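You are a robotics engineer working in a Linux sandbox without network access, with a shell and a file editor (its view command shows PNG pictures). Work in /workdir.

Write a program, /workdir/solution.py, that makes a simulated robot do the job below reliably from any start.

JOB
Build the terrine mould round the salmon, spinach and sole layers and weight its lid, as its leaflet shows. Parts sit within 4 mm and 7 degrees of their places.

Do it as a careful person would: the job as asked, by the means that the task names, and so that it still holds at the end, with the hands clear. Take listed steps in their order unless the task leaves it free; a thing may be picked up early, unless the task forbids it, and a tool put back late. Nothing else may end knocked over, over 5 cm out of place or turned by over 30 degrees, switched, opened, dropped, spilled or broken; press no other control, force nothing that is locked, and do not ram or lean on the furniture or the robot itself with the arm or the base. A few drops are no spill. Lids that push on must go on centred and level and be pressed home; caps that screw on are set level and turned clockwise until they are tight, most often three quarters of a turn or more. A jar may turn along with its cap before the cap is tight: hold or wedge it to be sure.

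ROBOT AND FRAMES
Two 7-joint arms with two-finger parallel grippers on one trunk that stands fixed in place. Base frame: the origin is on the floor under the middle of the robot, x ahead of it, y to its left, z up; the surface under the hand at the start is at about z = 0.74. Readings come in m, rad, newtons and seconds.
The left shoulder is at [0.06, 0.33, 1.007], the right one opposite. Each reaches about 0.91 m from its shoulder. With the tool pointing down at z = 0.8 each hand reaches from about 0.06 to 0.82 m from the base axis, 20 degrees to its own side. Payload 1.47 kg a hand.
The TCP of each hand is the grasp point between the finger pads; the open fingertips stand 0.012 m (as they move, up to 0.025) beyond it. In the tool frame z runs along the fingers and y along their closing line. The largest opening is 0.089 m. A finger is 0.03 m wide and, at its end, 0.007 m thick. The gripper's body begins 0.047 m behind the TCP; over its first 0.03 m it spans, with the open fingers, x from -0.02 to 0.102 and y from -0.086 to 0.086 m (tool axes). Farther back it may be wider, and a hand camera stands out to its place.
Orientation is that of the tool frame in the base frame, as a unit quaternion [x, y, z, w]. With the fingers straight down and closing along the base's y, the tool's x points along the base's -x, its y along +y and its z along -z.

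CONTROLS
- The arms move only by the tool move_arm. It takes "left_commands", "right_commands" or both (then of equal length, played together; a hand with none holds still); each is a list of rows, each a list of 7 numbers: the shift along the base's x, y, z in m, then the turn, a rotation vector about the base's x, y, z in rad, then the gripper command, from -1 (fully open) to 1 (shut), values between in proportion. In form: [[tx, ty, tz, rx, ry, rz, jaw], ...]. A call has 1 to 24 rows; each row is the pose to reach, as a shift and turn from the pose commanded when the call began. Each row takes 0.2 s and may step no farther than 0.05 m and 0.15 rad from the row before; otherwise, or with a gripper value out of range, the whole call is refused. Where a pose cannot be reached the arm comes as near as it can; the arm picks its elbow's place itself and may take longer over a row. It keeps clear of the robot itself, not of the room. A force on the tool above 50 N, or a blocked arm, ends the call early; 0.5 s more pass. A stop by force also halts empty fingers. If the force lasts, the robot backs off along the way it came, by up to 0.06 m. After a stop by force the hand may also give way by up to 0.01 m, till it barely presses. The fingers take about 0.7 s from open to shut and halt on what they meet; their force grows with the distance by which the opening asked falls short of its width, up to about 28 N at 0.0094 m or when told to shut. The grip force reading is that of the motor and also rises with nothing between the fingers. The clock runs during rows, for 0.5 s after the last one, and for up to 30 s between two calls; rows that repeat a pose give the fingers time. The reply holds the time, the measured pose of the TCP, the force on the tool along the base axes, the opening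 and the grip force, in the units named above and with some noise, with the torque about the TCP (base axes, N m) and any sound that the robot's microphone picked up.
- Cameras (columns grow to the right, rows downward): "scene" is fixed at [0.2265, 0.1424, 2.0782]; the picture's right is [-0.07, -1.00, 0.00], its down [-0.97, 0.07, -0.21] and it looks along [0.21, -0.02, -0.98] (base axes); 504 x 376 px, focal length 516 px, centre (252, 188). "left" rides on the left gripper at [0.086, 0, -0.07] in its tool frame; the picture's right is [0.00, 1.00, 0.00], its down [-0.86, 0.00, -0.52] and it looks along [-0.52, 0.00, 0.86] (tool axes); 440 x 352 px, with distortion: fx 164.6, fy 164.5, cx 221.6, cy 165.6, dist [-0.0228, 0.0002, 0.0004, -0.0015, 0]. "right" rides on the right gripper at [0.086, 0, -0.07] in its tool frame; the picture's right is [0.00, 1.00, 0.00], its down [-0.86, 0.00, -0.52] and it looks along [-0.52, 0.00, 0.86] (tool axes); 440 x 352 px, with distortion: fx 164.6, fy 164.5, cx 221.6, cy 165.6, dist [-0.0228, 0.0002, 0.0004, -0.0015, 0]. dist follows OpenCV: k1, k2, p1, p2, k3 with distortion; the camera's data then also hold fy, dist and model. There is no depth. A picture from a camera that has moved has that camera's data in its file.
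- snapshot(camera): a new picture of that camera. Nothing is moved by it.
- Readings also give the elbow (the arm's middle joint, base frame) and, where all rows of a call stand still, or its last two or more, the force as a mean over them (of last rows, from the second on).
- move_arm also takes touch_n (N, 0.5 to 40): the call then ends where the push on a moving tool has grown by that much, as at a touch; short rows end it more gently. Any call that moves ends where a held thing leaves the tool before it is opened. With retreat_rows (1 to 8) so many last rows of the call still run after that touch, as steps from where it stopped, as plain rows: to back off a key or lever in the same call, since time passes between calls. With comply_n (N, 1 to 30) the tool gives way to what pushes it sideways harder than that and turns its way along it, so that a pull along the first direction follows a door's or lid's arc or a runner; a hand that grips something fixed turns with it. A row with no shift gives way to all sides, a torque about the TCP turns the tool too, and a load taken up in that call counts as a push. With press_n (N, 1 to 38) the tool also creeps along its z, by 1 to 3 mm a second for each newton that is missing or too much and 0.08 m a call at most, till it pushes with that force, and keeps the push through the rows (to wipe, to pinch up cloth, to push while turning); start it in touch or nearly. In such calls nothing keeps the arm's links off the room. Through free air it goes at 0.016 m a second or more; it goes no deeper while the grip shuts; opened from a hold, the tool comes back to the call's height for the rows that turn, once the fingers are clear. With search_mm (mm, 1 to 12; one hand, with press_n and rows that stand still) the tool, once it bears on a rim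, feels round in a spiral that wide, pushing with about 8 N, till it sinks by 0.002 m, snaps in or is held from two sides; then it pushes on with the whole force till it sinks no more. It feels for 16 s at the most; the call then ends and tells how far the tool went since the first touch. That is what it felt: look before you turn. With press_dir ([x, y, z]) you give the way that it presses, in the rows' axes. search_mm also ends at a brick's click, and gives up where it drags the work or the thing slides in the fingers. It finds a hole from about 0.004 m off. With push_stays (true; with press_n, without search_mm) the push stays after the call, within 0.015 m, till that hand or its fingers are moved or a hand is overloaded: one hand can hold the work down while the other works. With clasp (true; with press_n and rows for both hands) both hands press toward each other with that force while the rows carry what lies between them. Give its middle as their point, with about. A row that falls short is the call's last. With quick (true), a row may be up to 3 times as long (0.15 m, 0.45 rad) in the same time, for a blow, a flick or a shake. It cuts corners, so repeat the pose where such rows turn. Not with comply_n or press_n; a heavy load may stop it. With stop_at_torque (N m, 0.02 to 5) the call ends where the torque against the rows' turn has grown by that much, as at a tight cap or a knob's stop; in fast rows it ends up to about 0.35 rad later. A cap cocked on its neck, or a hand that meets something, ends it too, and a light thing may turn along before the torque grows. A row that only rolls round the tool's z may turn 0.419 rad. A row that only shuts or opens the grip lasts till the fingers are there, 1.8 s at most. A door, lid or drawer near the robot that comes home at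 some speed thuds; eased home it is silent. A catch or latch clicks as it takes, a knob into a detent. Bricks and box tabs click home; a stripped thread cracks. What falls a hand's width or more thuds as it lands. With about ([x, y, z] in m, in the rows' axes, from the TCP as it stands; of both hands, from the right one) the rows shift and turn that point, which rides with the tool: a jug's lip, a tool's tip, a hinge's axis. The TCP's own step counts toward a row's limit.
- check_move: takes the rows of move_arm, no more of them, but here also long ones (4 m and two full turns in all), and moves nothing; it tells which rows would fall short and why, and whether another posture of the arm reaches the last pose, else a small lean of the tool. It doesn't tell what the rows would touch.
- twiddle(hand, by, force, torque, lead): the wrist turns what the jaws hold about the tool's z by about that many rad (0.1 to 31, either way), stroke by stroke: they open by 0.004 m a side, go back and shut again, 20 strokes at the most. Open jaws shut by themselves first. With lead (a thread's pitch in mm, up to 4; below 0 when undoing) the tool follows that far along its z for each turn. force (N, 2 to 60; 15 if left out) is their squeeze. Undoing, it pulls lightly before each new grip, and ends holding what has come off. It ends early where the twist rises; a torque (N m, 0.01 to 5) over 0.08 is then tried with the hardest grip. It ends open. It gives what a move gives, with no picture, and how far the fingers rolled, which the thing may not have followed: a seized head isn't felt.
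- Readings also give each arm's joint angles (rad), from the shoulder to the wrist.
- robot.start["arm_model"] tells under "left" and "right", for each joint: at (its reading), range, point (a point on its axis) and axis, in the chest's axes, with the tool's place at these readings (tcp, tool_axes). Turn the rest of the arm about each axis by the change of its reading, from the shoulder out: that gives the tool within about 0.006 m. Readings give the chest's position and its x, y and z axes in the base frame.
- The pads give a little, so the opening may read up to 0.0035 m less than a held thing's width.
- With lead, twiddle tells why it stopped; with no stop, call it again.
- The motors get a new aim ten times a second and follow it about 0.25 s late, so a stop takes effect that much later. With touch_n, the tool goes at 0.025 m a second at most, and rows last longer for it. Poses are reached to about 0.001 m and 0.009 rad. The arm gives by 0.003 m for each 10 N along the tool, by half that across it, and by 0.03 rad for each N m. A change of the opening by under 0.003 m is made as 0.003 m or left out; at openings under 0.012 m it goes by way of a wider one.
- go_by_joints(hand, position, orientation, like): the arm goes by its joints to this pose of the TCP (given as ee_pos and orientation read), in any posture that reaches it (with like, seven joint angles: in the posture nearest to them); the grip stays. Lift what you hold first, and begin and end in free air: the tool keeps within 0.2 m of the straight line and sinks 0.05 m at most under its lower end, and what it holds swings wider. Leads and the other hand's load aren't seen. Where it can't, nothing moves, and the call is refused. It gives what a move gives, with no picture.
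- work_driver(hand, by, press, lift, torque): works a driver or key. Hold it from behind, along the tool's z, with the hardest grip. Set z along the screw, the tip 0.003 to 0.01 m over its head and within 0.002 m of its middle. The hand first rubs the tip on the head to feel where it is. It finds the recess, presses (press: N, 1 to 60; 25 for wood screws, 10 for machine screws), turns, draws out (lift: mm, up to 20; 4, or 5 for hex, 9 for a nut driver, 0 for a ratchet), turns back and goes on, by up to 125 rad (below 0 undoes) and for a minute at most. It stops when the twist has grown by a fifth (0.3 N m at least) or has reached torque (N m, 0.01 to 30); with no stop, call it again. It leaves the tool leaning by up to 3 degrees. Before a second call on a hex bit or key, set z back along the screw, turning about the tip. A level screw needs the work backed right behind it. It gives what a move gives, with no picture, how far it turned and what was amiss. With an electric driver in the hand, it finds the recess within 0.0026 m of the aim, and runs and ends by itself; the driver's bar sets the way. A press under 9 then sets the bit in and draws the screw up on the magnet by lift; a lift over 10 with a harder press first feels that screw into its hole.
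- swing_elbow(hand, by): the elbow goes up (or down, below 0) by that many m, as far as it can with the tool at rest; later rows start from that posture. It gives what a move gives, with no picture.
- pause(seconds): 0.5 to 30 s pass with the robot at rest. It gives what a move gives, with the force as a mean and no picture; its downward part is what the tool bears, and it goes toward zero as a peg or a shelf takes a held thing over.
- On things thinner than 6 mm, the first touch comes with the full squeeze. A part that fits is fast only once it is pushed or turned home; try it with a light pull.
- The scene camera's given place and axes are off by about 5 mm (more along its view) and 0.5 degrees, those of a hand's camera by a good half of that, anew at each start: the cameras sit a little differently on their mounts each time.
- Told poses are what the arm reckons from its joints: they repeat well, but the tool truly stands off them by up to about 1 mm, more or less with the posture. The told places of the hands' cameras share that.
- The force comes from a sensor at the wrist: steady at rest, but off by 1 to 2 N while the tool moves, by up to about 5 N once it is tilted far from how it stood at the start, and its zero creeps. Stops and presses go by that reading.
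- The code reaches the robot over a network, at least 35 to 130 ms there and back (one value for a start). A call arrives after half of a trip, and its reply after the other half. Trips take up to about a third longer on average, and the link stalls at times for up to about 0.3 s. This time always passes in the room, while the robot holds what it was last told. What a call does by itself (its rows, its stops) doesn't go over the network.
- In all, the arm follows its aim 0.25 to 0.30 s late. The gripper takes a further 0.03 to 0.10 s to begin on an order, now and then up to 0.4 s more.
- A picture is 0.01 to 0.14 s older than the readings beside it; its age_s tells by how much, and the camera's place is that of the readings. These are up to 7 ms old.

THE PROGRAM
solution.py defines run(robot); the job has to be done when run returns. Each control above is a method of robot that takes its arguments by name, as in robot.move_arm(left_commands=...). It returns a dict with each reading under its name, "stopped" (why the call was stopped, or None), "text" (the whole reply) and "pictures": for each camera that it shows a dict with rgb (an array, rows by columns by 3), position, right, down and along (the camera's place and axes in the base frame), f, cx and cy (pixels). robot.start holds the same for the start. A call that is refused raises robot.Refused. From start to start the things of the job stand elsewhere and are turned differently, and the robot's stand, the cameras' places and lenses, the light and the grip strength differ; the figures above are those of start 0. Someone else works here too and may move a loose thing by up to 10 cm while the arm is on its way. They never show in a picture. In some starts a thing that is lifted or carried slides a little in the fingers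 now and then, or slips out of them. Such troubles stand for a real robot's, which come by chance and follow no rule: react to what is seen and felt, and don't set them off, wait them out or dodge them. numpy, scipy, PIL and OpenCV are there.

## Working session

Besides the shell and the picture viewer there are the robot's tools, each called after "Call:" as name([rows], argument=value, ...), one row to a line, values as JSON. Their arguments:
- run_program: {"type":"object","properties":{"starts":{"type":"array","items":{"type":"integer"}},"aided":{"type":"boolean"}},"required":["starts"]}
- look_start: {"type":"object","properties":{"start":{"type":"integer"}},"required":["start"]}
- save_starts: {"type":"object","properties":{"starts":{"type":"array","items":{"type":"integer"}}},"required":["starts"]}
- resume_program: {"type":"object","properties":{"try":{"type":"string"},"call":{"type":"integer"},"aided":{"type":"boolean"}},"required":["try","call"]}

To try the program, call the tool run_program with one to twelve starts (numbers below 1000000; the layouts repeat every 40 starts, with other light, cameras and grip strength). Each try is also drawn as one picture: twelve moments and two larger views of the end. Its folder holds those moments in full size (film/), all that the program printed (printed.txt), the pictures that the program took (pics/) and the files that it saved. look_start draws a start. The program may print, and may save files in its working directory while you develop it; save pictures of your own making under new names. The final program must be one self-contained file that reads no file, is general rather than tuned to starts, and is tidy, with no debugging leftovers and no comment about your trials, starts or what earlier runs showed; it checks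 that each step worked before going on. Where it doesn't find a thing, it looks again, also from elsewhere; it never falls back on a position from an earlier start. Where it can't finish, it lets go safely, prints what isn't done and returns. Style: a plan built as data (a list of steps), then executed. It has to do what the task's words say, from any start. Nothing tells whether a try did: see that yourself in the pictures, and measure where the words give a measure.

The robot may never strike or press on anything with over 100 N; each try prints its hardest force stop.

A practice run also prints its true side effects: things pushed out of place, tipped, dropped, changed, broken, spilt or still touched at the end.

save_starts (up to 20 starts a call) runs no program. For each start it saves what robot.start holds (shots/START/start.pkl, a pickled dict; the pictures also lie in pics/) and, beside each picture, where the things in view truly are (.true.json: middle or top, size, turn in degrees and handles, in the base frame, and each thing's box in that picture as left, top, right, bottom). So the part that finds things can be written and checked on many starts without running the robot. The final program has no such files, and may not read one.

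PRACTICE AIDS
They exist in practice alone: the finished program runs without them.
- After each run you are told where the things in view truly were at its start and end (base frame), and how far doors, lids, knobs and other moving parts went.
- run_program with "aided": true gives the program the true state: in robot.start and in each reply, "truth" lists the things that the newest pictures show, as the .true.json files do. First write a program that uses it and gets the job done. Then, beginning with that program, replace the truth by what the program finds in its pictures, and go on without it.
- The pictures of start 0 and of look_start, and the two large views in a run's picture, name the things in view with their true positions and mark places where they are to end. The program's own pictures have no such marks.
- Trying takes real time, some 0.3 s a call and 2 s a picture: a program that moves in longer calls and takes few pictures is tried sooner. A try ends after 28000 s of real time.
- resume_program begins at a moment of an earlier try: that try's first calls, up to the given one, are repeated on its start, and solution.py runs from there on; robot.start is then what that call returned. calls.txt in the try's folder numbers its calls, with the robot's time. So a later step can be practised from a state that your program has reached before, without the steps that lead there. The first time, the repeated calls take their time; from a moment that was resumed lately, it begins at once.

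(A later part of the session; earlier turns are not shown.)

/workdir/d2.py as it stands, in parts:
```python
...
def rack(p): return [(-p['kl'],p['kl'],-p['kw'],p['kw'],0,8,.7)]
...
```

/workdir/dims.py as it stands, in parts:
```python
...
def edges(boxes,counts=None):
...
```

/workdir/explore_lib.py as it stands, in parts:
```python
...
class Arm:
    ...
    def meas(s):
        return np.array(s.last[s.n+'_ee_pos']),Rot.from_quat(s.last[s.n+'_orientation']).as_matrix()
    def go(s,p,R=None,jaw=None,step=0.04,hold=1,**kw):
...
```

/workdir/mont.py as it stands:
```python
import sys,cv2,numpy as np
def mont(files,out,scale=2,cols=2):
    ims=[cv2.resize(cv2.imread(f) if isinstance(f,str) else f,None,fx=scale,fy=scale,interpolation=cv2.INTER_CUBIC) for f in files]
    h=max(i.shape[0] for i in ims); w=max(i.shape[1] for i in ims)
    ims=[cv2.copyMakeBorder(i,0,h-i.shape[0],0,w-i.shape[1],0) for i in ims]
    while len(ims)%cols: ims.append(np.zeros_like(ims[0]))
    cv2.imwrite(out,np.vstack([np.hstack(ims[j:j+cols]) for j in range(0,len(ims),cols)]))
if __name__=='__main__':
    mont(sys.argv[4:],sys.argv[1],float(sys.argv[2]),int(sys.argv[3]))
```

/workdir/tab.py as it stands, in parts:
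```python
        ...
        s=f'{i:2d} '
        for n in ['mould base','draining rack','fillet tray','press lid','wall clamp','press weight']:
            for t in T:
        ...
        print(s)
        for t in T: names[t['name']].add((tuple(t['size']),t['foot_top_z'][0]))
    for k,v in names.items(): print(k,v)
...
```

View /workdir/v/a.png

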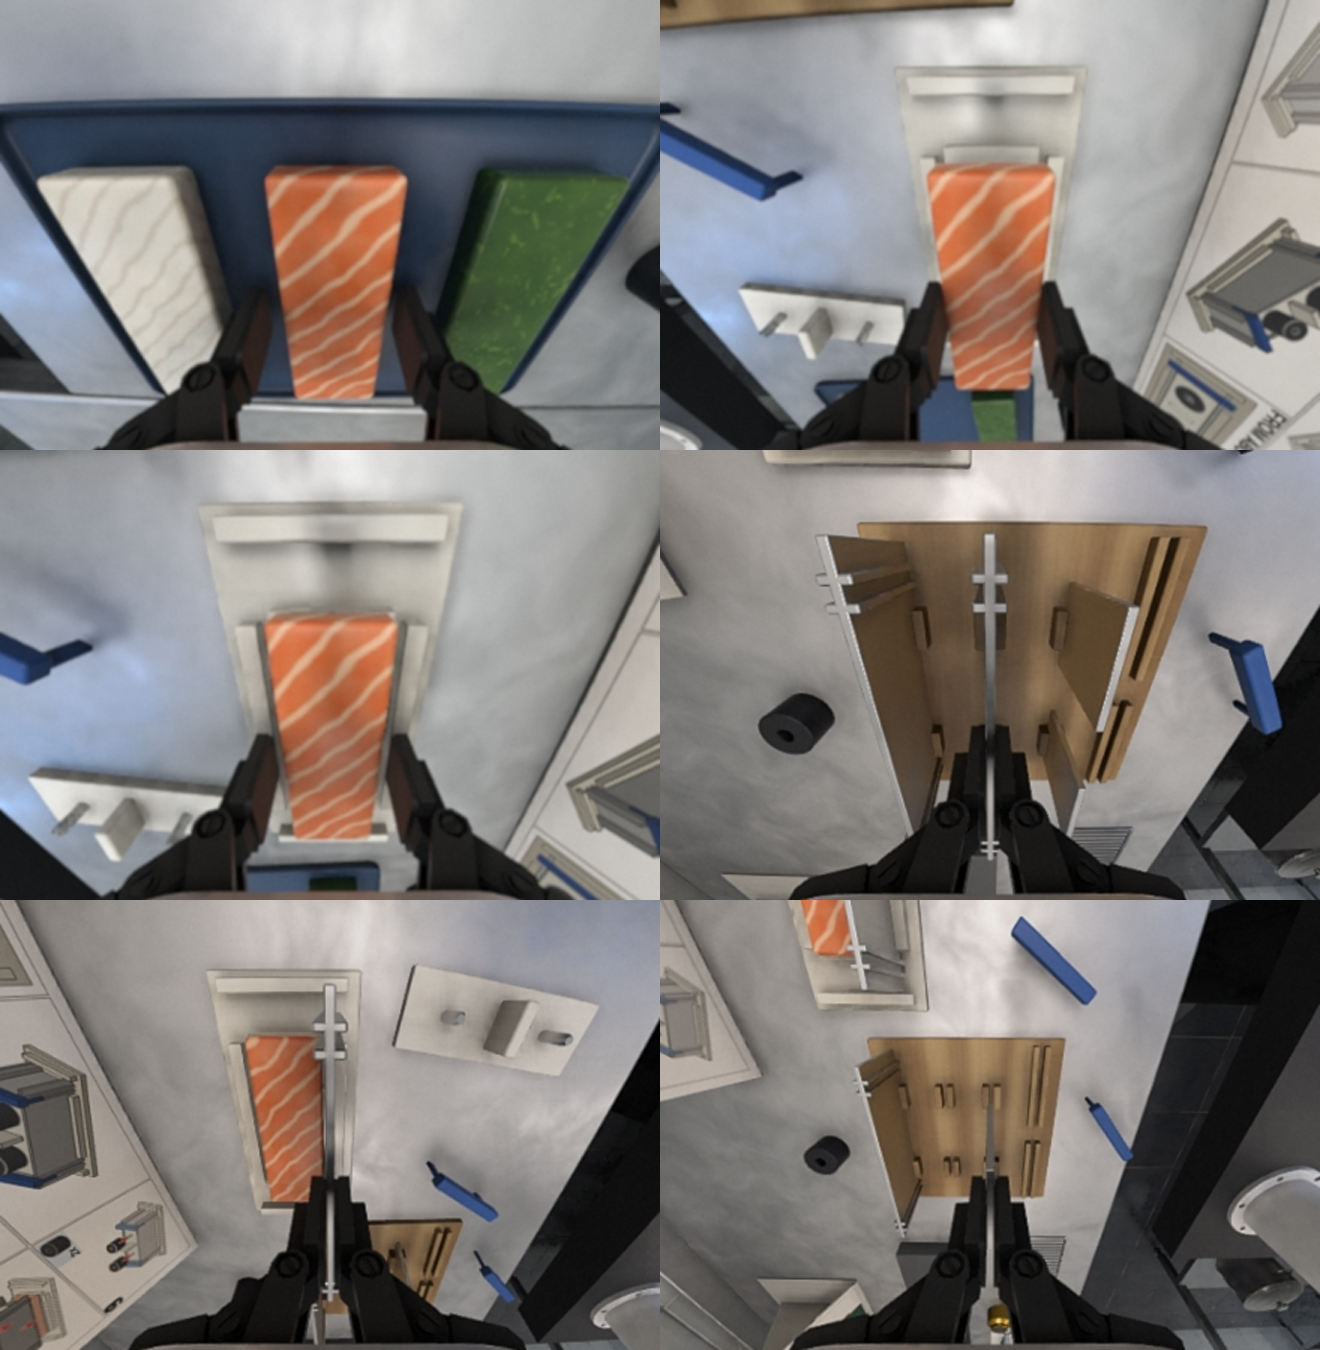

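```bash
mkdir -p /workdir/src && cd /workdir && cat > src/a_geometry.py <<'E'
"""Builds the terrine mould as its leaflet shows. Lengths are in mm, angles in rad."""
import itertools
import math
from dataclasses import dataclass

import cv2
import numpy as np
from scipy.spatial.transform import Rotation

TABLE = 740.0


# ---------------------------------------------------------------- frames and shapes

def frame(shift=(0, 0, 0), turn=(0, 0, 0)):
    result = np.eye(4)
    result[:3, :3] = Rotation.from_rotvec(turn).as_matrix()
    result[:3, 3] = shift
    return result


def level(x=0.0, y=0.0, z=0.0, yaw=0.0):
    return frame((x, y, z), (0, 0, yaw))


def inverse(pose):
    return np.linalg.inv(pose)


def apply(pose, points):
    return points @ pose[:3, :3].T + pose[:3, 3]


def turn_of(matrix):
    return Rotation.from_matrix(matrix[:3, :3]).as_rotvec()


def raised(pose, height):
    return level(z=height) @ pose


def wrapped(angle, period=2 * math.pi):
    return (angle + period / 2) % period - period / 2


def unit(vectors):
    return vectors / (np.linalg.norm(vectors, axis=-1, keepdims=True) + 1e-9)


def dot(a, b):
    return (a * b).sum(-1)


class Shape:
    """Convex solids (face normals, face offsets, corners) and points along their edges.

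    An edge point is a place, the edge's direction, the normals of its two faces and its rounding.
    """

    def __init__(self, solids=(), places=np.zeros((0, 3)), ways=np.zeros((0, 3, 3)), roundings=np.zeros(0)):
        self.solids, self.places, self.ways, self.roundings = list(solids), places, ways, roundings

    def __add__(self, other):
        return Shape(self.solids + other.solids, np.concatenate([self.places, other.places]),
                     np.concatenate([self.ways, other.ways]), np.concatenate([self.roundings, other.roundings]))

    def at(self, pose):
        turn, shift = pose[:3, :3], pose[:3, 3]
        solids = [(normals @ turn.T, offsets + normals @ turn.T @ shift, apply(pose, corners))
                  for normals, offsets, corners in self.solids]
        return Shape(solids, apply(pose, self.places), self.ways @ turn.T, self.roundings)

    def distance(self, points):
        result = np.full(len(points), 1e3)
        for normals, offsets, _ in self.solids:
            result = np.minimum(result, (points @ normals.T - offsets).max(1))
        return result

    def hides(self, points, eye, margin):
        hidden = np.zeros(len(points), bool)
        for normals, offsets, _ in self.solids:
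            room = offsets + margin - points @ normals.T
            rate = (eye - points) @ normals.T + 1e-9
            enter = np.where(rate < 0, room / rate, 0).max(1)
            leave = np.where(rate > 0, room / rate, 1).min(1)
            hidden |= np.maximum(enter, 0) < leave
        return hidden

    def outline(self, eye):
        """The edge points that face the eye: where they appear, and the directions of their edges."""
        along, one, two = self.ways.transpose(1, 0, 2)
        facing_one, facing_two = dot(eye - self.places, one), dot(eye - self.places, two)
        contour = facing_one * facing_two < 0
        crease = (facing_one > 0) & (facing_two > 0) & (dot(one, two) < 0.5) & (self.roundings < 1.5)
        keep = (contour | crease) & ~self.hides(self.places, eye, -0.05)
        bulge = unit(one * np.where(contour, abs(facing_two), 1)[:, None]
                     + two * np.where(contour, abs(facing_one), 1)[:, None])
        places = self.places + self.roundings[:, None] * (bulge - one - two)
        return places[keep], along[keep]


def prism(ring, foot, top, rounding):
    """An upright solid over a ring of corners given anticlockwise."""
    up = np.array([0.0, 0.0, 1.0])
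    low, high = (np.c_[ring, np.full(len(ring), z)] for z in (foot, top))
    sides = unit(np.cross(np.roll(low, -1, 0) - low, up))
    places, ways, roundings = [], [], []
    for k in range(len(ring)):
        for start, end, one, two in ((low[k - 1], low[k], sides[k - 1], -up), (high[k - 1], high[k], sides[k - 1], up),
                                     (low[k], high[k], sides[k - 1], sides[k])):
            length = np.linalg.norm(end - start)
            count = max(round(length / 4), round(1.4 * math.sqrt(length))) if one @ sides[k] < 0.5 else round(length / 4 + 0.5)
            places += [start + (end - start) * (i + 0.5) / count for i in range(count)]
            ways += [[unit(end - start), one, two]] * count
            roundings += [rounding if one @ two < 0.5 else 0.0] * count
    solid = np.vstack([sides, up, -up]), np.r_[dot(sides, low), top, -foot], np.vstack([low, high])
    return Shape([solid], np.array(places), np.array(ways), np.array(roundings))


def box(x, y, half_x, half_y, foot, top, rounding=0.4):
    return prism(np.array([(1, 1), (-1, 1), (-1, -1), (1, -1)]) * (half_x, half_y) + (x, y), foot, top, rounding)


def cylinder(x, y, radius, foot, top, sides=24):
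    angles = np.arange(sides) * 2 * math.pi / sides
    ring = np.c_[np.cos(angles), np.sin(angles)] * radius / math.cos(math.pi / sides)
    return prism(ring + (x, y), foot, top, 0.4)


def union(shapes):
    return sum(shapes, Shape())


def pair(shape):
    return shape + shape.at(level(yaw=math.pi))


def fingertip(opening):
    """How far the fingertips stand beyond the TCP."""
    return math.sqrt(55 ** 2 - (opening / 2 - 8.93) ** 2) - 30.04


def fingers(opening):
    """The fingers and their links in the tool frame."""
    half, tip = opening / 2, fingertip(opening)
    return pair(box(0, half + 3.5, 15, 3.5, tip - 18, tip) + box(0, half + 6, 15, 6, tip - 42, tip - 18)
                + box(0, half + 13, 16, 11, tip - 58, tip - 38) + box(0, half + 20, 16, 20, -47, min(tip - 55, -46)))

E
cat > src/b_parts.py <<'E'

# ---------------------------------------------------------------- the parts and the plan

@dataclass(frozen=True, eq=False)
class Kind:
    name: str
    shape: Shape          # the origin is the middle of its foot
    colour: tuple         # log of red/green, blue/green and brightness against the counter; then their spreads
    foot: float = TABLE   # height of what it stands on at first


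LAYER = box(0, 0, 68, 24, 0, 17, rounding=2.0)
BASE = Kind("base", box(0, 0, 105, 50, 0, 8) + box(0, 0, 68, 26.4, 8, 18) + pair(box(0, 36.5, 62, 4.5, 8, 18))
            + pair(box(96, 0, 4, 41, 8, 18)), None)
RACK = Kind("rack", box(0, 0, 100, 95, 0, 8), None)
SALMON = Kind("salmon layer", LAYER, None, TABLE + 4)
SPINACH = Kind("spinach layer", LAYER, None, TABLE + 4)
SOLE = Kind("sole layer", LAYER, None, TABLE + 4)
LONG_WALL = Kind("long wall", box(0, 0, 91, 2, 0, 74) + pair(union(
    box(x, y, 1.5, 2, 0, 74) for x in (70.2, 78.8) for y in (-4, 4))), None, TABLE + 8)
END_WALL = Kind("end wall", box(0, 0, 26, 2, 0, 74), None, TABLE + 8)
CLAMP = Kind("clamp", box(0, 0, 39, 6, 24, 34, rounding=1.0) + pair(box(35.5, 0, 3.5, 2, 0, 24)), None)
LID = Kind("lid", box(0, 0, 66.5, 25, 0, 10) + box(0, 0, 4, 15, 10, 38) + pair(cylinder(37.5, 0, 4, 10, 30, 12)), None)
WEIGHT = Kind("weight", cylinder(0, 0, 19, 0, 30), None)

E
cat > src/c_vision.py <<'E'

# ---------------------------------------------------------------- seeing

def camera_pose(picture):
    pose = np.eye(4)
    axes = np.array([picture["right"], picture["down"], picture["along"]]).T
    pose[:3, :3] = Rotation.from_matrix(axes).as_matrix()
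    pose[:3, 3] = np.array(picture["position"]) * 1000
    return pose


def sample(image, pixels):
    pixels = pixels.astype(np.float32)
    return cv2.remap(image, pixels[..., 0], pixels[..., 1], cv2.INTER_LINEAR)


class View:
    """A picture from a hand's camera."""

    def __init__(self, picture, arm):
        self.lens, self.arm = picture, arm
        self.tool = camera_pose(picture) @ inverse(arm.told_mount)
        self.image = picture["rgb"].astype(np.float32)
        smooth = cv2.GaussianBlur(self.image, (0, 0), 0.5)
        self.slopes = [cv2.Scharr(smooth, -1, 1 - axis, axis, scale=1 / 32) for axis in (0, 1)]
        self.clear = np.zeros(self.image.shape[:2], np.uint8)
        self.clear[3:284, 3:-3] = 1
        for _, _, corners in fingers(arm.opening).solids:
            hull = cv2.convexHull(self.project(apply(self.tool, corners)).round().astype(np.int32))
            cv2.fillConvexPoly(self.clear, hull, 0)
        self.clear = cv2.erode(self.clear, np.ones((3, 3), np.uint8))

    @property
    def camera(self):
        return self.tool @ self.arm.mount

    def project(self, points):
        x, y, depth = np.moveaxis(apply(inverse(self.camera), points), -1, 0)
        x, y = x / np.maximum(depth, 1e-3), y / np.maximum(depth, 1e-3)
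        k1, k2, p1, p2, k3 = self.lens["dist"]
        square = np.minimum(x * x + y * y, 5.0)
        scale = 1 + square * (k1 + square * (k2 + square * k3))
        u = self.lens["f"] * (x * scale + 2 * p1 * x * y + p2 * (square + 2 * x * x)) + self.lens["cx"] - 0.5
        v = self.lens["fy"] * (y * scale + p1 * (square + 2 * y * y) + 2 * p2 * x * y) + self.lens["cy"] - 0.5
        return np.where((square < 5.0)[..., None], np.stack([u, v], -1), -100.0)

    def shows(self, pixels):
        column, row = np.moveaxis(pixels.round().astype(int), -1, 0)
        return self.clear[np.clip(row, 0, self.clear.shape[0] - 1), np.clip(column, 0, self.clear.shape[1] - 1)] > 0

    def profiles(self, shape, others, offsets):
        """For each edge point in sight: its place, the pixels it crosses per mm, and the contrast across it."""
        eye = self.camera[:3, 3]
        places, along = shape.outline(eye)
        pixels = self.project(places)
        tangent = self.project(places + 0.1 * along) - pixels
        keep = self.shows(pixels) & (np.linalg.norm(tangent, axis=1) > 0.015) & ~others.hides(places, eye, 0.3)
        places, pixels, tangent = places[keep], pixels[keep], unit(tangent[keep])
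        if not len(places):
            return places, places, np.zeros((0, len(offsets)))
        normal = tangent[:, ::-1] * (-1, 1)
        rates = np.stack([dot(self.project(places + step) - pixels, normal) * 10 for step in np.eye(3) / 10], 1)
        line = pixels[:, None] + normal[:, None] * offsets[:, None]
        dx, dy = (sum(sample(slope, line + k * tangent[:, None]) for k in (-0.8, 0, 0.8)) / 3 for slope in self.slopes)
        across, beside = (np.linalg.norm(dx * way[:, :1, None] + dy * way[:, 1:, None], axis=2) for way in (normal, tangent))
        return places, rates, np.maximum(across - 0.5 * beside, 0) * self.shows(line)


def leverage(places, rates, pivot):
    """Pixels crossed per shift along, and turn about, the axes of the pivot."""
    return np.hstack([rates @ pivot[:3, :3], np.cross(places - pivot[:3, 3], rates) @ pivot[:3, :3]])


def sweep(lever, contrast, offsets, now, reach):
    """The step, in spreads, that lays most edge points on edges of the picture."""
    worth = contrast / (contrast + 5)
    rows = np.arange(len(lever))

    def best(steps):
        columns = np.clip(((steps @ lever.T - offsets[0]) / (offsets[1] - offsets[0])).round(), 0, len(offsets) - 1)
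        return steps[np.argmax(worth[rows, columns.astype(int)].mean(1) - 0.004 * dot(now + steps, now + steps))]

    step = best(np.random.default_rng(0).normal(size=(2500, lever.shape[1])) * reach * np.linspace(0, 1, 2500)[:, None] ** 0.4)
    for way in list(np.linalg.eigh(lever.T @ lever)[1].T[::-1]) * 2:
        step = best(step + np.sinh(np.linspace(-3, 3, 101))[:, None] * reach / 5 * way)
    return step


def refine(lever, contrast, offsets, now, radius):
    """A robust least-squares step, in spreads, toward the nearest edges; and which points lie on one."""
    left, middle, right = contrast[:, :-2], contrast[:, 1:-1], contrast[:, 2:]
    peaks = np.where((middle > left) & (middle >= right), middle * np.exp(-2 * (offsets[1:-1] / radius) ** 2), 0)
    rows, columns = np.arange(len(lever)), peaks.argmax(1)
    left, middle, right = left[rows, columns], middle[rows, columns], right[rows, columns]
    miss = offsets[columns + 1] + (offsets[1] - offsets[0]) / 2 * (left - right) / np.minimum(left + right - 2 * middle, -1e-6)
    trust = np.clip((middle - 2) / 8, 0, 1) * (peaks.max(1) > 0.1)
    step = np.zeros(lever.shape[1])
    for _ in range(6):
        weights = trust / (1 + ((miss - lever @ step) / (0.3 * radius)) ** 2) ** 2
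        step = np.linalg.solve(lever.T @ (lever * weights[:, None]) + np.eye(len(step)), lever.T @ (weights * miss) - now)
    return step, (trust > 0.1) & (abs(miss - lever @ step) < 0.8)


def fit(shape, pose, views, others, spread, pivot=None, mount_spread=None):
    """Lays the shape's edges on those of the pictures. Returns its pose and the share of edge points seen.

    The spread tells how far the pose may be off along and about the pivot's axes.
    With mount_spread, the place of the camera on its hand is corrected too.
    """
    pivot = level(*pose[:3, 3], math.atan2(pose[1, 0], pose[0, 0])) if pivot is None else pivot
    spreads = np.r_[spread, () if mount_spread is None else mount_spread]
    now, found, share = np.zeros(len(spreads)), pose, 0.0
    for reach, radius in ((1.0, 30), (0.4, 12), (0, 3), (0, 2), (0, 2)):
        offsets = np.arange(-radius - 1, radius + 1.1, 0.5)
        levers, contrasts = [], []
        for view in views:
            places, rates, contrast = view.profiles(shape.at(found), others, offsets)
            levers.append(np.hstack([leverage(places, rates, pivot), -leverage(places, rates, view.camera)]))
            contrasts.append(contrast)
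        lever, contrast = np.vstack(levers)[:, :len(spreads)] * spreads, np.vstack(contrasts)
        if len(lever) < 12:
            return pose, 0.0
        if reach:
            step = sweep(lever, contrast, offsets, now, reach)
        else:
            step, seen = refine(lever, contrast, offsets, now, radius)
            share = seen.mean()
        now += step
        found = pivot @ frame(*(now * spreads)[:6].reshape(2, 3)) @ inverse(pivot) @ pose
        if mount_spread is not None:
            views[0].arm.mount = views[0].arm.mount @ frame(*(step * spreads)[6:].reshape(2, 3))
    return found, share

E
cat > dev.py <<'E'
import glob,pickle,json,numpy as np,cv2,time,sys
from mont import mont
for f in sorted(glob.glob('/workdir/src/[a-y]_*.py')): exec(compile(open(f).read(),f,'exec'))
np.set_printoptions(precision=2,suppress=True,linewidth=200)
class FakeArm:
    def __init__(s,name,mount=None):
        s.name=name; s.opening=9
        s.told_mount=np.eye(4); s.told_mount[:3,:3]=np.array([[0,1,0],[-.8557,0,-.5175],[-.5175,0,.8557]]).T; s.told_mount[:3,3]=[86,.9,-70]
        if mount is not None: s.told_mount=mount
        s.mount=s.told_mount.copy()
def tool_of(st,h):
    T=np.eye(4);T[:3,:3]=Rotation.from_quat(st[h+'_orientation']).as_matrix();T[:3,3]=np.array(st[h+'_ee_pos'])*1e3;return T
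KN={'mould base':BASE,'draining rack':RACK,'salmon layer':SALMON,'spinach layer':SPINACH,'sole layer':SOLE,'long wall':LONG_WALL,'end wall':END_WALL,'wall clamp':CLAMP,'press lid':LID,'press weight':WEIGHT}
def true_pose(t):
    k=KN[t['name']]; return level(t['centre'][0]*1e3,t['centre'][1]*1e3,t['foot_top_z'][0]*1e3,np.radians(t['yaw']+(90 if k is CLAMP else 0)))
def load7(i):
    S,st,cams=pickle.load(open(f'/workdir/runs/007_start{i}/shots.pkl','rb'))
    arms={h:FakeArm(h,inverse(tool_of(st,h))@camera_pose(cams[h])) for h in('left','right')}
    V=[];T=[]
    for tag,h,p,w,tr in S:
        arms[h].opening=w*1e3; v=View(p,arms[h]); v.tag=tag; V.append(v)
        for t in tr:
            if not any(o['name']==t['name'] and np.linalg.norm(np.subtract(o['centre'],t['centre']))<.005 for o in T): T.append(t)
    return arms,V,T
L7=[0,2,4,5,12,18,20,21,29,30,33,38]
def overlay(v,shapes,others=None,k=3,mask=True):
    im=v.image[:300,:,::-1].copy()
    if mask: im[v.clear[:300]==0]=im[v.clear[:300]==0]*.8+(0,40,0)
    im=cv2.resize(np.clip(im,0,255).astype(np.uint8),None,fx=k,fy=k,interpolation=cv2.INTER_CUBIC)
    for i,s in enumerate(shapes):
        oth=union(shapes[:i]+shapes[i+1:])
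        P,_,_=v.profiles(s,oth,np.zeros(1))
        for u in v.project(P): cv2.circle(im,tuple(int(a) for a in ((u+.5)*k-.5).round()),1,[(0,0,255),(255,0,255),(255,255,0),(0,255,255)][i%4],-1)
    return im
E
cat > t1.py <<'E'
from dev import *
for i in L7:
    arms,V,T=load7(i)
    b=true_pose([t for t in T if t['name']=='mould base'][0])
    for h in arms:
        t0=time.time()
        vs=[v for v in V if v.arm.name==h and v.tag=='cal']
        b0=b@level(3,-3,0,.02)
        p,s=fit(BASE.shape,b0,vs,Shape(),(4,4,.5,.002,.002,.03),mount_spread=(2,2,2,.004,.004,.004))
        d=inverse(arms[h].told_mount)@arms[h].mount
        one=[(inverse(p)@fit(BASE.shape,p@level(2,2,0,-.02),[v],Shape(),(4,4,.3,.002,.002,.03))[0])[:2,3] for v in vs]
        print(i,h,(p[:3,3]-b[:3,3]),round(np.degrees(turn_of(inverse(b)@p)[2]),2),round(s,2),d[:3,3],turn_of(d)*1e3,np.ravel(one),round(time.time()-t0,1))
print(arms['left'].told_mount.round(4).tolist())
S=pickle.load(open('runs/006_start6/shots.pkl','rb'))
ims=[]
for j in (1,9,15,3):
    a=FakeArm(S[j][1]); a.opening=S[j][3]*1e3; ims.append(overlay(View(S[j][2],a),[],k=2)[300:])
mont(ims,'v/a.png',.8,2)
E
python3 t1.py
```

```text
0 left [-0.29  1.32 -0.02] 0.5 0.78 [ 1.47 -0.87 -0.84] [-4.15 -2.47 -2.33] [-0.08  0.04  0.11  0.11  0.04 -0.11] 0.7
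0 right [ 0.42  0.96 -0.15] 0.02 0.79 [-0.13 -1.1  -3.48] [-4.14 -1.5  -1.26] [ 0.03  0.03 -0.18  0.02  0.02 -0.03] 0.6
2 left [-1.36 -0.84 -0.05] -0.04 0.84 [-2.32  0.4  -0.72] [-3.43 -3.23 -1.69] [-0.04 -0.02  0.06  0.01  0.07  0.02] 0.6
2 right [-0.52 -0.87 -0.26] -0.17 0.76 [-1.53  2.67 -3.21] [-0.72 -0.6  -0.3 ] [ 0.   -0.02  0.01  0.13 -0.07 -0.03] 0.6
4 left [ 0.75 -0.39  0.03] -0.43 0.78 [-3.79 -0.96 -0.06] [ 2.83 -0.9   0.09] [-0.06  0.03  0.22  0.05 -0.1   0.04] 0.8
4 right [ 1.34 -0.36  0.07] -0.34 0.79 [-1.56 -1.83  0.27] [-2.63  2.29  1.31] [-0.11  0.08  0.27 -0.16  0.01  0.14] 0.8
5 left [ 1.16 -0.76 -0.04] 0.12 0.72 [ 3.31  0.27 -0.8 ] [-4.22  2.22 -0.38] [ 0.01  0.08  0.24 -0.06 -0.15 -0.04] 0.7
5 right [0.23 0.08 0.1 ] 0.01 0.79 [2.88 0.9  2.37] [-1.93  2.31 -0.13] [-0.05 -0.15  0.47  0.03 -0.13  0.06] 0.6
12 left [ 0.95  0.67 -0.01] 0.22 0.76 [-1.39  1.07  0.48] [0.4  1.79 1.14] [ 0.05  0.09  0.04 -0.09 -0.   -0.23] 0.6
12 right [0.81 1.07 0.  ] 0.5 0.78 [-0.06  1.01  0.71] [-5.15  0.21 -0.16] [-0.02  0.16  0.04 -0.07  0.04  0.04] 0.6
18 left [ 0.71  0.44 -0.03] -0.22 0.82 [ 1.98 -2.76 -2.  ] [-3.82 -0.71 -1.53] [-0.09  0.03  0.24  0.05 -0.03 -0.08] 0.6
18 right [ 0.55  0.73 -0.41] -0.17 0.76 [-0.38  3.   -5.8 ] [-5.1  -1.57 -1.29] [ 0.02  0.11 -0.15 -0.01  0.02 -0.04] 0.7
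20 left [1.65 0.79 0.16] -0.07 0.8 [-0.45 -0.5   2.68] [ 0.66 -0.81 -0.63] [ 0.07 -0.08 -0.49 -0.02  0.05  0.19] 0.7
20 right [ 2.64  1.09 -0.1 ] 0.01 0.69 [ 0.99  2.08 -0.49] [-5.67  2.99  0.76] [ 0.09  0.01  0.76  0.06  0.03 -0.11] 0.7
21 left [ 0.11 -0.73  0.1 ] 0.41 0.69 [-1.91 -2.22  0.64] [-4.78 -3.78 -1.78] [ 0.04  0.25  0.08 -0.05  0.03  0.23] 0.6
21 right [-0.04 -0.81 -0.11] 0.11 0.72 [ 2.26  0.06 -1.84] [0.72 2.61 0.26] [ 0.17 -0.16  0.02  0.36 -0.01 -0.62] 0.6
29 left [-0.16  0.4  -0.36] 0.31 0.75 [ 1.44  1.01 -6.11] [-5.97 -1.41 -1.69] [ 0.03 -0.06 -0.1  -0.06 -0.04  0.06] 0.6
29 right [ 0.18 -0.03 -0.19] 0.46 0.72 [-2.31  1.04 -2.98] [-3.74 -0.14  0.73] [-0.11 -0.01  0.23 -0.15  0.04  0.09] 0.6
30 left [-0.93 -0.29  0.06] 0.08 0.76 [-1.29 -2.26 -0.18] [-4.09  3.79  2.41] [ 0.1   0.14 -0.05 -0.33 -0.1   0.23] 0.5
30 right [-1.14 -1.21  0.01] 0.09 0.69 [3.98 1.23 1.04] [-3.04  4.4   0.64] [ 0.11 -0.26 -0.09  0.08 -0.04 -0.02] 0.5
33 left [ 0.09 -0.27 -0.1 ] -0.57 0.8 [ 1.06  1.8  -0.59] [-3.33  4.47  2.02] [-0.01  0.18  0.33 -0.04 -0.37 -0.03] 0.5
33 right [-0.3   0.5   0.13] -0.35 0.78 [0.14 0.99 2.98] [-1.53  1.07  0.06] [-0.08 -0.02  0.01  0.09  0.06  0.04] 0.6
38 left [-0.17 -0.15 -0.04] -0.36 0.77 [-0.51  1.66  0.15] [-4.7   0.58 -0.03] [ 0.03 -0.04 -0.28  0.3   0.01  0.02] 0.6
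38 right [-0.28  0.13 -0.23] -0.28 0.8 [-3.39 -0.22 -4.69] [-4.38  0.33  0.93] [ 0.12 -0.04 -0.15  0.11 -0.03 -0.08] 0.6
[[-0.0008, -0.8561, -0.5169, 86.5], [1.0, -0.0019, 0.0016, -0.4], [-0.0024, -0.5169, 0.8561, -69.8], [0.0, 0.0, 0.0, 1.0]]
```

View /workdir/v/a.png

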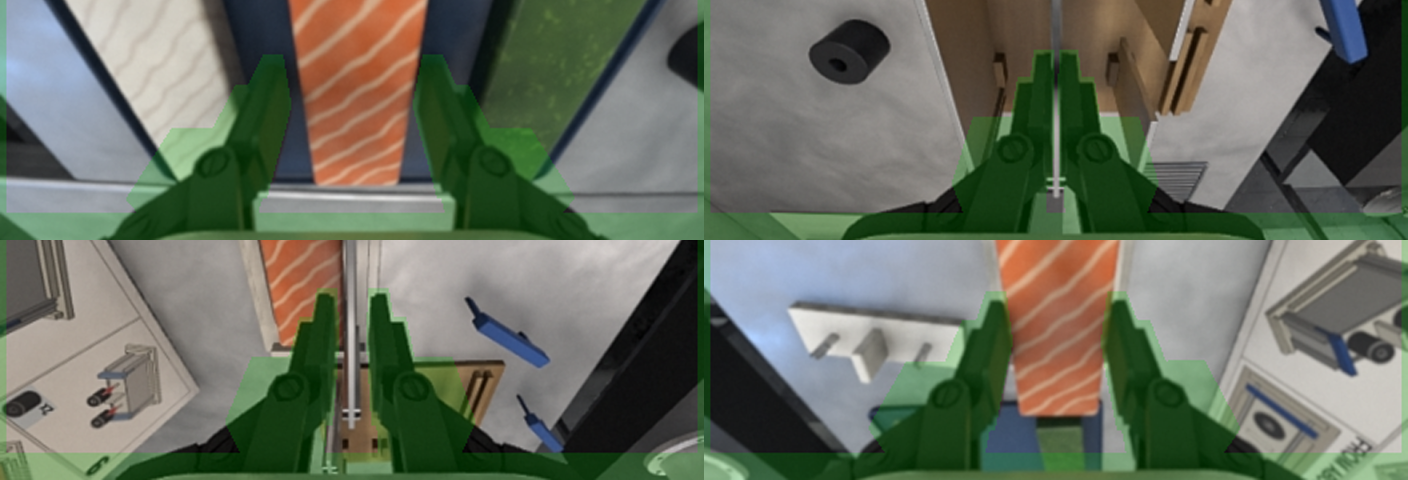

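```bash
cd /workdir && python3 - <<'E'
s=open('src/a_geometry.py').read()
s=s.replace("+ box(0, half + 13, 16, 11, tip - 58, tip - 38) + box(0, half + 20, 16, 20, -47, min(tip - 55, -46)))","+ box(0, half + 13, 15, 9, tip - 56, tip - 40) + box(0, half + 21, 12, 13, -47, min(tip - 56, -46)))")
open('src/a_geometry.py','w').write(s)
E
cat >> src/c_vision.py <<'E'

def tints(view):
    """Per pixel: log of red/green, blue/green and brightness, each against the counter."""
    logs = np.log(view.image + 12)
    tint = np.dstack([logs[..., 0] - logs[..., 1], logs[..., 2] - logs[..., 1], logs.mean(2)])
    seen = tint[view.clear > 0]
    return tint - np.median(seen[seen[:, 2] > np.median(seen[:, 2])], axis=0)

E
cat > t2.py <<'E'
from dev import *
from collections import defaultdict
C=defaultdict(list)
for i in L7:
    arms,V,T=load7(i)
    for t in T:
        if t['name'] not in KN or t['tilt']>20: continue
        k=KN[t['name']]; p=true_pose(t)
        P={BASE:[(x,y,18) for x in(-50,0,50) for y in (-15,15)],RACK:[(x,y,8) for x in(-85,0,85) for y in (-85,0,85)],CLAMP:[(x,0,34) for x in(-20,0,20)],LID:[(x,y,10) for x in(-55,-20,20,55) for y in (-15,15)],WEIGHT:[(12,0,30),(-12,0,30),(0,12,30),(0,-12,30)]}.get(k)
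        if k.shape is LAYER: P=[(x,y,17) for x in(-50,-20,20,50) for y in (-15,0,15)]
        if P is None: continue
        for v in V:
            if v.tag!='survey': continue
            u=v.project(apply(p,np.array(P,float))); ok=v.shows(u)
            if ok.sum()>2: C[k.name].append(np.median(sample(tints(v).astype(np.float32),u[ok][None])[0],0))
    for t in T:
        if t['name'] not in KN: print(i,t['name'],t['centre'],t['size'],t['yaw'],end='; ')
    print()
for k,c in C.items():
    c=np.array(c); print(k,len(c),np.median(c,0),np.percentile(c,4,axis=0),np.percentile(c,96,axis=0))
ims=[]
for i in L7:
    arms,V,T=load7(i); ims.append(V[1].image[:280,:,::-1].astype(np.uint8))
mont(ims,'v/a.png',1,3)
E
python3 t2.py | cut -c1-420
```

```text
0 press ram [0.611, -0.628, 0.789] [0.073, 0.073, 0.098] -90.0; 0 fillet tray [0.553, -0.154, 0.744] [0.18, 0.25, 0.009] -82.0; 0 fish terrine leaflet [0.888, 0.038, 0.873] [0.42, 0.193, 0.265] -100.0; 0 wire rack [0.456, 0.59, 0.755] [0.174, 0.106, 0.03] -90.0; 
2 wire rack [0.556, 0.39, 0.755] [0.174, 0.106, 0.03] -90.0; 2 fillet tray [0.627, -0.349, 0.744] [0.18, 0.25, 0.009] -90.0; 2 drip plate [0.716, 0.395, 0.757] [0.153, 0.106, 0.034] -90.0; 2 fish terrine leaflet [0.999, -0.154, 0.873] [0.42, 0.193, 0.265] -86.0; 2 spirit burner [0.606, 0.537, 0.758] [0.05, 0.05, 0.036] -90.0; 
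4 wire rack [0.506, 0.44, 0.755] [0.174, 0.106, 0.03] -90.0; 4 fillet tray [0.609, -0.322, 0.744] [0.18, 0.25, 0.009] -89.0; 4 drip plate [0.666, 0.445, 0.757] [0.153, 0.106, 0.034] -90.0; 4 fish terrine leaflet [0.959, -0.033, 0.873] [0.42, 0.193, 0.265] -88.0; 4 wood chip cup [0.474, 0.587, 0.75] [0.045, 0.045, 0.02] -90.0; 
5 fillet tray [0.423, -0.364, 0.744] [0.18, 0.25, 0.009] -94.0; 5 drip plate [0.516, 0.395, 0.757] [0.153, 0.106, 0.034] -90.0; 5 fish terrine leaflet [0.798, -0.035, 0.873] [0.42, 0.193, 0.265] -82.0; 5 spirit burner [0.406, 0.537, 0.758] [0.05, 0.05, 0.036] -90.0; 5 wood chip cup [0.324, 0.537, 0.75] [0.045, 0.045, 0.02] -90.0; 5 wire rack [0.356, 0.39, 0.755] [0.174, 0.106, 0.03] -90.0; 
12 wire rack [0.506, 0.44, 0.755] [0.174, 0.106, 0.03] -90.0; 12 fillet tray [0.628, -0.322, 0.744] [0.18, 0.25, 0.009] -93.0; 12 drip plate [0.666, 0.445, 0.757] [0.153, 0.106, 0.034] -90.0; 12 fish terrine leaflet [0.913, -0.151, 0.873] [0.42, 0.193, 0.265] -92.0; 
18 fillet tray [0.52, -0.218, 0.744] [0.18, 0.25, 0.009] -91.0; 18 press ram [0.611, -0.678, 0.789] [0.073, 0.073, 0.098] -90.0; 18 fish terrine leaflet [0.885, 0.13, 0.873] [0.42, 0.193, 0.265] -92.0; 18 wire rack [0.456, 0.54, 0.755] [0.174, 0.106, 0.03] -90.0; 
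20 wire rack [0.556, 0.49, 0.755] [0.174, 0.106, 0.03] -90.0; 20 fillet tray [0.656, -0.279, 0.744] [0.18, 0.25, 0.009] -89.0; 20 drip plate [0.716, 0.495, 0.757] [0.153, 0.106, 0.034] -90.0; 20 fish terrine leaflet [0.969, -0.026, 0.873] [0.42, 0.193, 0.265] -83.0; 20 wood chip cup [0.524, 0.637, 0.75] [0.045, 0.045, 0.02] -90.0; 
21 wire rack [0.556, 0.54, 0.755] [0.174, 0.106, 0.03] -90.0; 21 fillet tray [0.624, -0.228, 0.744] [0.18, 0.25, 0.009] -91.0; 21 fish terrine leaflet [0.989, 0.085, 0.873] [0.42, 0.193, 0.265] -90.0; 21 drip plate [0.716, 0.545, 0.757] [0.153, 0.106, 0.034] -90.0; 21 spirit burner [0.606, 0.687, 0.758] [0.05, 0.05, 0.036] -90.0; 
29 fillet tray [0.486, -0.31, 0.744] [0.18, 0.25, 0.009] -90.0; 29 wire rack [0.406, 0.44, 0.755] [0.174, 0.106, 0.03] -90.0; 29 fish terrine leaflet [0.856, -0.041, 0.873] [0.42, 0.193, 0.265] -83.0; 29 drip plate [0.566, 0.445, 0.757] [0.153, 0.106, 0.034] -90.0; 29 press ram [0.561, -0.778, 0.789] [0.073, 0.073, 0.098] -90.0; 29 wood chip cup [0.374, 0.587, 0.75] [0.045, 0.045, 0.02] -90.0; 
30 fillet tray [0.566, -0.278, 0.744] [0.18, 0.25, 0.009] -92.0; 30 wire rack [0.506, 0.49, 0.755] [0.174, 0.106, 0.03] -90.0; 30 fish terrine leaflet [0.929, 0.025, 0.873] [0.42, 0.193, 0.265] -94.0; 30 spirit burner [0.556, 0.637, 0.758] [0.05, 0.05, 0.036] -90.0; 
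33 wire rack [0.506, 0.39, 0.755] [0.174, 0.106, 0.03] -90.0; 33 drip plate [0.666, 0.395, 0.757] [0.153, 0.106, 0.034] -90.0; 33 fillet tray [0.675, -0.365, 0.744] [0.18, 0.25, 0.009] -90.0; 33 fish terrine leaflet [0.92, -0.114, 0.873] [0.42, 0.193, 0.265] -88.0; 33 wood chip cup [0.474, 0.537, 0.75] [0.045, 0.045, 0.02] -90.0; 33 spirit burner [0.556, 0.537, 0.758] [0.05, 0.05, 0.036] -90.0; 
38 fillet tray [0.421, -0.367, 0.744] [0.18, 0.25, 0.009] -89.0; 38 drip plate [0.516, 0.395, 0.757] [0.153, 0.106, 0.034] -90.0; 38 fish terrine leaflet [0.766, -0.091, 0.873] [0.42, 0.193, 0.265] -88.0; 38 spirit burner [0.406, 0.537, 0.758] [0.05, 0.05, 0.036] -90.0; 38 wood chip cup [0.324, 0.537, 0.75] [0.045, 0.045, 0.02] -90.0; 38 wire rack [0.356, 0.39, 0.755] [0.174, 0.106, 0.03] -90.0; 
base 43 [ 0.   -0.03  0.16] [-0.02 -0.05  0.07] [0.02 0.01 0.39]
clamp 49 [-0.29  0.42 -0.5 ] [-0.37  0.17 -0.68] [-0.09  0.47 -0.23]
salmon layer 29 [ 0.36 -0.29 -0.18] [ 0.23 -0.35 -0.28] [ 0.46 -0.23  0.1 ]
spinach layer 32 [-0.24 -0.41 -0.81] [-0.26 -0.46 -0.93] [-0.14 -0.22 -0.56]
sole layer 24 [ 0.01 -0.03  0.2 ] [-0.03 -0.06  0.08] [0.03 0.02 0.41]
lid 31 [ 0.   -0.02  0.17] [-0.02 -0.03  0.03] [ 0.01 -0.    0.36]
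weight 75 [-0.01  0.03 -1.11] [-0.03  0.   -1.28] [ 0.01  0.05 -0.65]
rack 40 [ 0.18 -0.27 -0.53] [ 0.15 -0.32 -0.65] [ 0.2  -0.2  -0.27]
```

View /workdir/v/a.png

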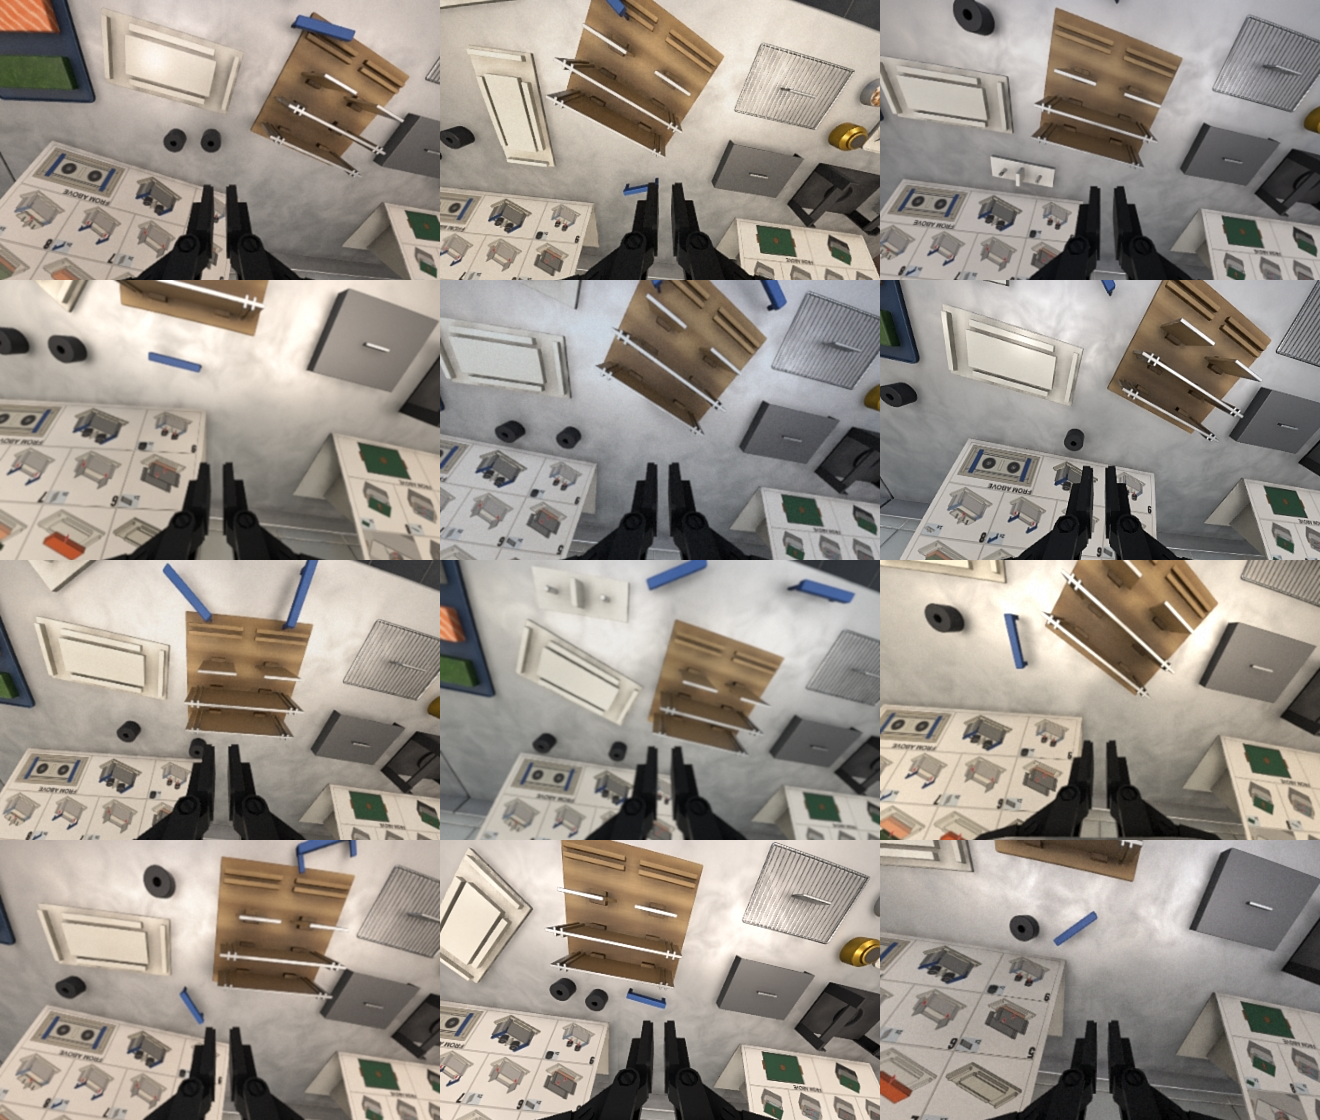

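```bash
cd /workdir && python3 - <<'E'
s=open('src/c_vision.py').read()
s=s[:s.index("\ndef tints(view)")]
s=s.replace('''    def profiles(self''','''    def likeness(self, colour):
        """Per pixel, how near it comes to a colour that is given against that of the counter."""
        logs = np.log(self.image + 12)
        tints = np.dstack([logs[..., 0] - logs[..., 1], logs[..., 2] - logs[..., 1], logs.mean(2)])
        seen = tints[self.clear > 0]
        counter = np.median(seen[seen[:, 2] > np.median(seen[:, 2])], axis=0)
        misses = (tints - counter - colour[:3]) / colour[3:]
        return np.exp(-0.5 * dot(misses, misses)).astype(np.float32)

    def profiles(self''')
s+='''
def plan_maps(views, tinted, ground):
    """The pictures laid on a level grid: edge direction (as cosine and sine of twice its angle) and colour."""
    total, weights = 0.0, 1e-3
    for view, likeness in zip(views, tinted):
        pixels = view.project(ground)
        flat = cv2.GaussianBlur(sample(view.image, pixels), (0, 0), 0.6)
        dx, dy = (cv2.Scharr(flat, -1, axis, 1 - axis, scale=1 / 32) for axis in (0, 1))
        power = dot(dx, dx) + dot(dy, dy) + 25
        maps = np.dstack([(dot(dx, dx) - dot(dy, dy)) / power, 2 * dot(dx, dy) / power, sample(likeness, pixels)])
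        rays = view.camera[:3, 3] - ground
        weight = cv2.erode(view.shows(pixels).astype(np.uint8), np.ones((3, 3))) * (rays[..., 2] ** 2 / dot(rays, rays)) ** 2
        total, weights = total + maps * weight[..., None], weights + weight
    return cv2.GaussianBlur((total / (weights + 0.02)[..., None]).astype(np.float32), (0, 0), 0.7)


def candidates(kind, rest, views, area, taken, count):
    """The poses in the area (x from, x to, y from, y to) where the pictures look most like the thing from above."""
    cell, border = 2.0, 60
    xs, ys = (np.arange(area[k] - border * cell, area[k + 1] + border * cell, cell) for k in (0, 2))
    grid = np.stack(np.meshgrid(xs, ys, indexing="ij"), -1)
    shape = kind.shape.at(rest)
    upper = shape.ways[:, 1:, 2].max(1) > 0.7
    places, along = Shape(shape.solids, shape.places[upper], shape.ways[upper], shape.roundings[upper]).outline(np.array([0, 0, 1e5]))
    heights = (places[:, 2] / 4).round() * 4
    tinted = [view.likeness(kind.colour) for view in views]
    maps = {z: plan_maps(views, tinted, np.dstack([grid, np.full(grid.shape[:2], places[heights == z, 2].mean())]))
            .transpose(2, 0, 1).copy() for z in set(heights)}
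    inner = (slice(border, -border),) * 2
    best, best_yaw = np.full(grid[inner].shape[:2], -1.0), np.zeros(grid[inner].shape[:2])
    span = np.linalg.norm(places[:, :2], axis=1).max()
    for yaw in np.arange(0, kind.period(rest), 5 / span):
        score = np.zeros(best.shape, np.float32)
        for place, way, z in zip(apply(level(yaw=yaw), places), along, heights):
            twice = 2 * (math.atan2(way[1], way[0]) + yaw)
            for layer, weight, inset in ((0, -math.cos(twice), 1), (1, -math.sin(twice), 1), (2, 0.5, 0.6)):
                i, j = (border + round(value * inset / cell) for value in place[:2])
                score += np.float32(weight / len(places)) * maps[z][layer, i:i + best.shape[0], j:j + best.shape[1]]
        best_yaw[score > best] = yaw
        best = np.maximum(best, score)
    spots = grid[inner].reshape(-1, 2)
    best, best_yaw = best.ravel(), best_yaw.ravel()
    for height in (3, 12):
        best[taken.distance(np.c_[spots, np.full(len(spots), shape.places[:, 2].min() + height)]) < 4] = -1
    for _ in range(count):
        k = best.argmax()
        yield best[k], level(*spots[k], 0, best_yaw[k]) @ rest
        best[np.linalg.norm(spots - spots[k], axis=1) < 14] = -1

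'''
open('src/c_vision.py','w').write(s)
s=open('src/b_parts.py').read()
s=s.replace('''stands on at first
''','''stands on at first

    def period(self, rest):
        """After what turn about the vertical it looks the same."""
        return 0.01 if self is WEIGHT else math.pi if abs(rest[2, 2]) > 0.9 else 2 * math.pi
''')
s=s.replace('LAYER = box(','CREAM, STEEL = (0, -0.03, 0.2, 0.06, 0.07, 0.25), (0, 0, 0.2, 0.08, 0.1, 0.6)\nLAYER = box(')
s=s.replace('8, 18)), None)','8, 18)), CREAM)').replace('0, 8), None)','0, 8), (0.18, -0.27, -0.5, 0.07, 0.09, 0.3))')
s=s.replace('"salmon layer", LAYER, None','"salmon layer", LAYER, (0.36, -0.29, -0.15, 0.15, 0.13, 0.3)')
s=s.replace('"spinach layer", LAYER, None','"spinach layer", LAYER, (-0.22, -0.37, -0.78, 0.12, 0.15, 0.35)')
s=s.replace('"sole layer", LAYER, None','"sole layer", LAYER, CREAM')
s=s.replace('4))), None','4))), STEEL').replace('74), None','74), STEEL')
s=s.replace('0, 24)), None','0, 24)), (-0.27, 0.38, -0.45, 0.14, 0.17, 0.35)').replace('12)), None','12)), CREAM').replace('30), None','30), (0, 0.03, -1.1, 0.08, 0.08, 0.4)')
open('src/b_parts.py','w').write(s)
E
cat > t3.py <<'E'
from dev import *
for i in map(int,sys.argv[1:]):
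    arms,V,T=load7(i); V=[v for v in V if v.tag=='survey']
    t0=time.time(); taken=Shape(); line=f'{i}: '
    for k,n in ((BASE,1),(RACK,1),(SALMON,1),(SPINACH,1),(LID,1),(SOLE,1),(LONG_WALL,2),(END_WALL,2),(CLAMP,2),(WEIGHT,2)):
        area=(240,880,-460,500)
        tr=[true_pose(t) for t in T if KN.get(t['name']) is k]
        line+=k.name[:4]+' '
        if k in(LONG_WALL,END_WALL): area=(rack[0]-100,rack[0]+100,rack[1]-100,rack[1]+100)
        c=list(candidates(k,level(z=k.foot),V,area,taken,n+2))
        for j,(s,p) in enumerate(c):
            d=min([np.linalg.norm(p[:2,3]-q[:2,3]) for q in tr]+[999])
            p2,sh=fit(k.shape,p,V,taken,(4,4,.5,.003,.003,.04))
            line+=f"{s:.2f}/{sh:.2f}"+(f'*{d:.0f}' if d<14 else '')+' '
        if k is RACK: rack=c[0][1][:2,3]
        for s,p in c[:n]:
            if k is not RACK: taken=taken+k.shape.at(p)
        line+='| '
    print(line,round(time.time()-t0))
E
(python3 t3.py 0 2 4 5 12 18 & python3 t3.py 20 21 29 30 33 38; wait)
```

```text
Traceback (most recent call last):
  File "/workdir/t3.py", line 10, in <module>
    c=list(candidates(k,level(z=k.foot),V,area,taken,n+2))
  File "/workdir/src/c_vision.py", line 180, in candidates
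    score += np.float32(weight / len(places)) * maps[z][layer, i:i + best.shape[0], j:j + best.shape[1]]
ValueError: operands could not be broadcast together with shapes (320,480) (319,480) (320,480) 
Traceback (most recent call last):
  File "/workdir/t3.py", line 10, in <module>
    c=list(candidates(k,level(z=k.foot),V,area,taken,n+2))
  File "/workdir/src/c_vision.py", line 180, in candidates
    score += np.float32(weight / len(places)) * maps[z][layer, i:i + best.shape[0], j:j + best.shape[1]]
ValueError: operands could not be broadcast together with shapes (320,480) (319,480) (320,480) 
```

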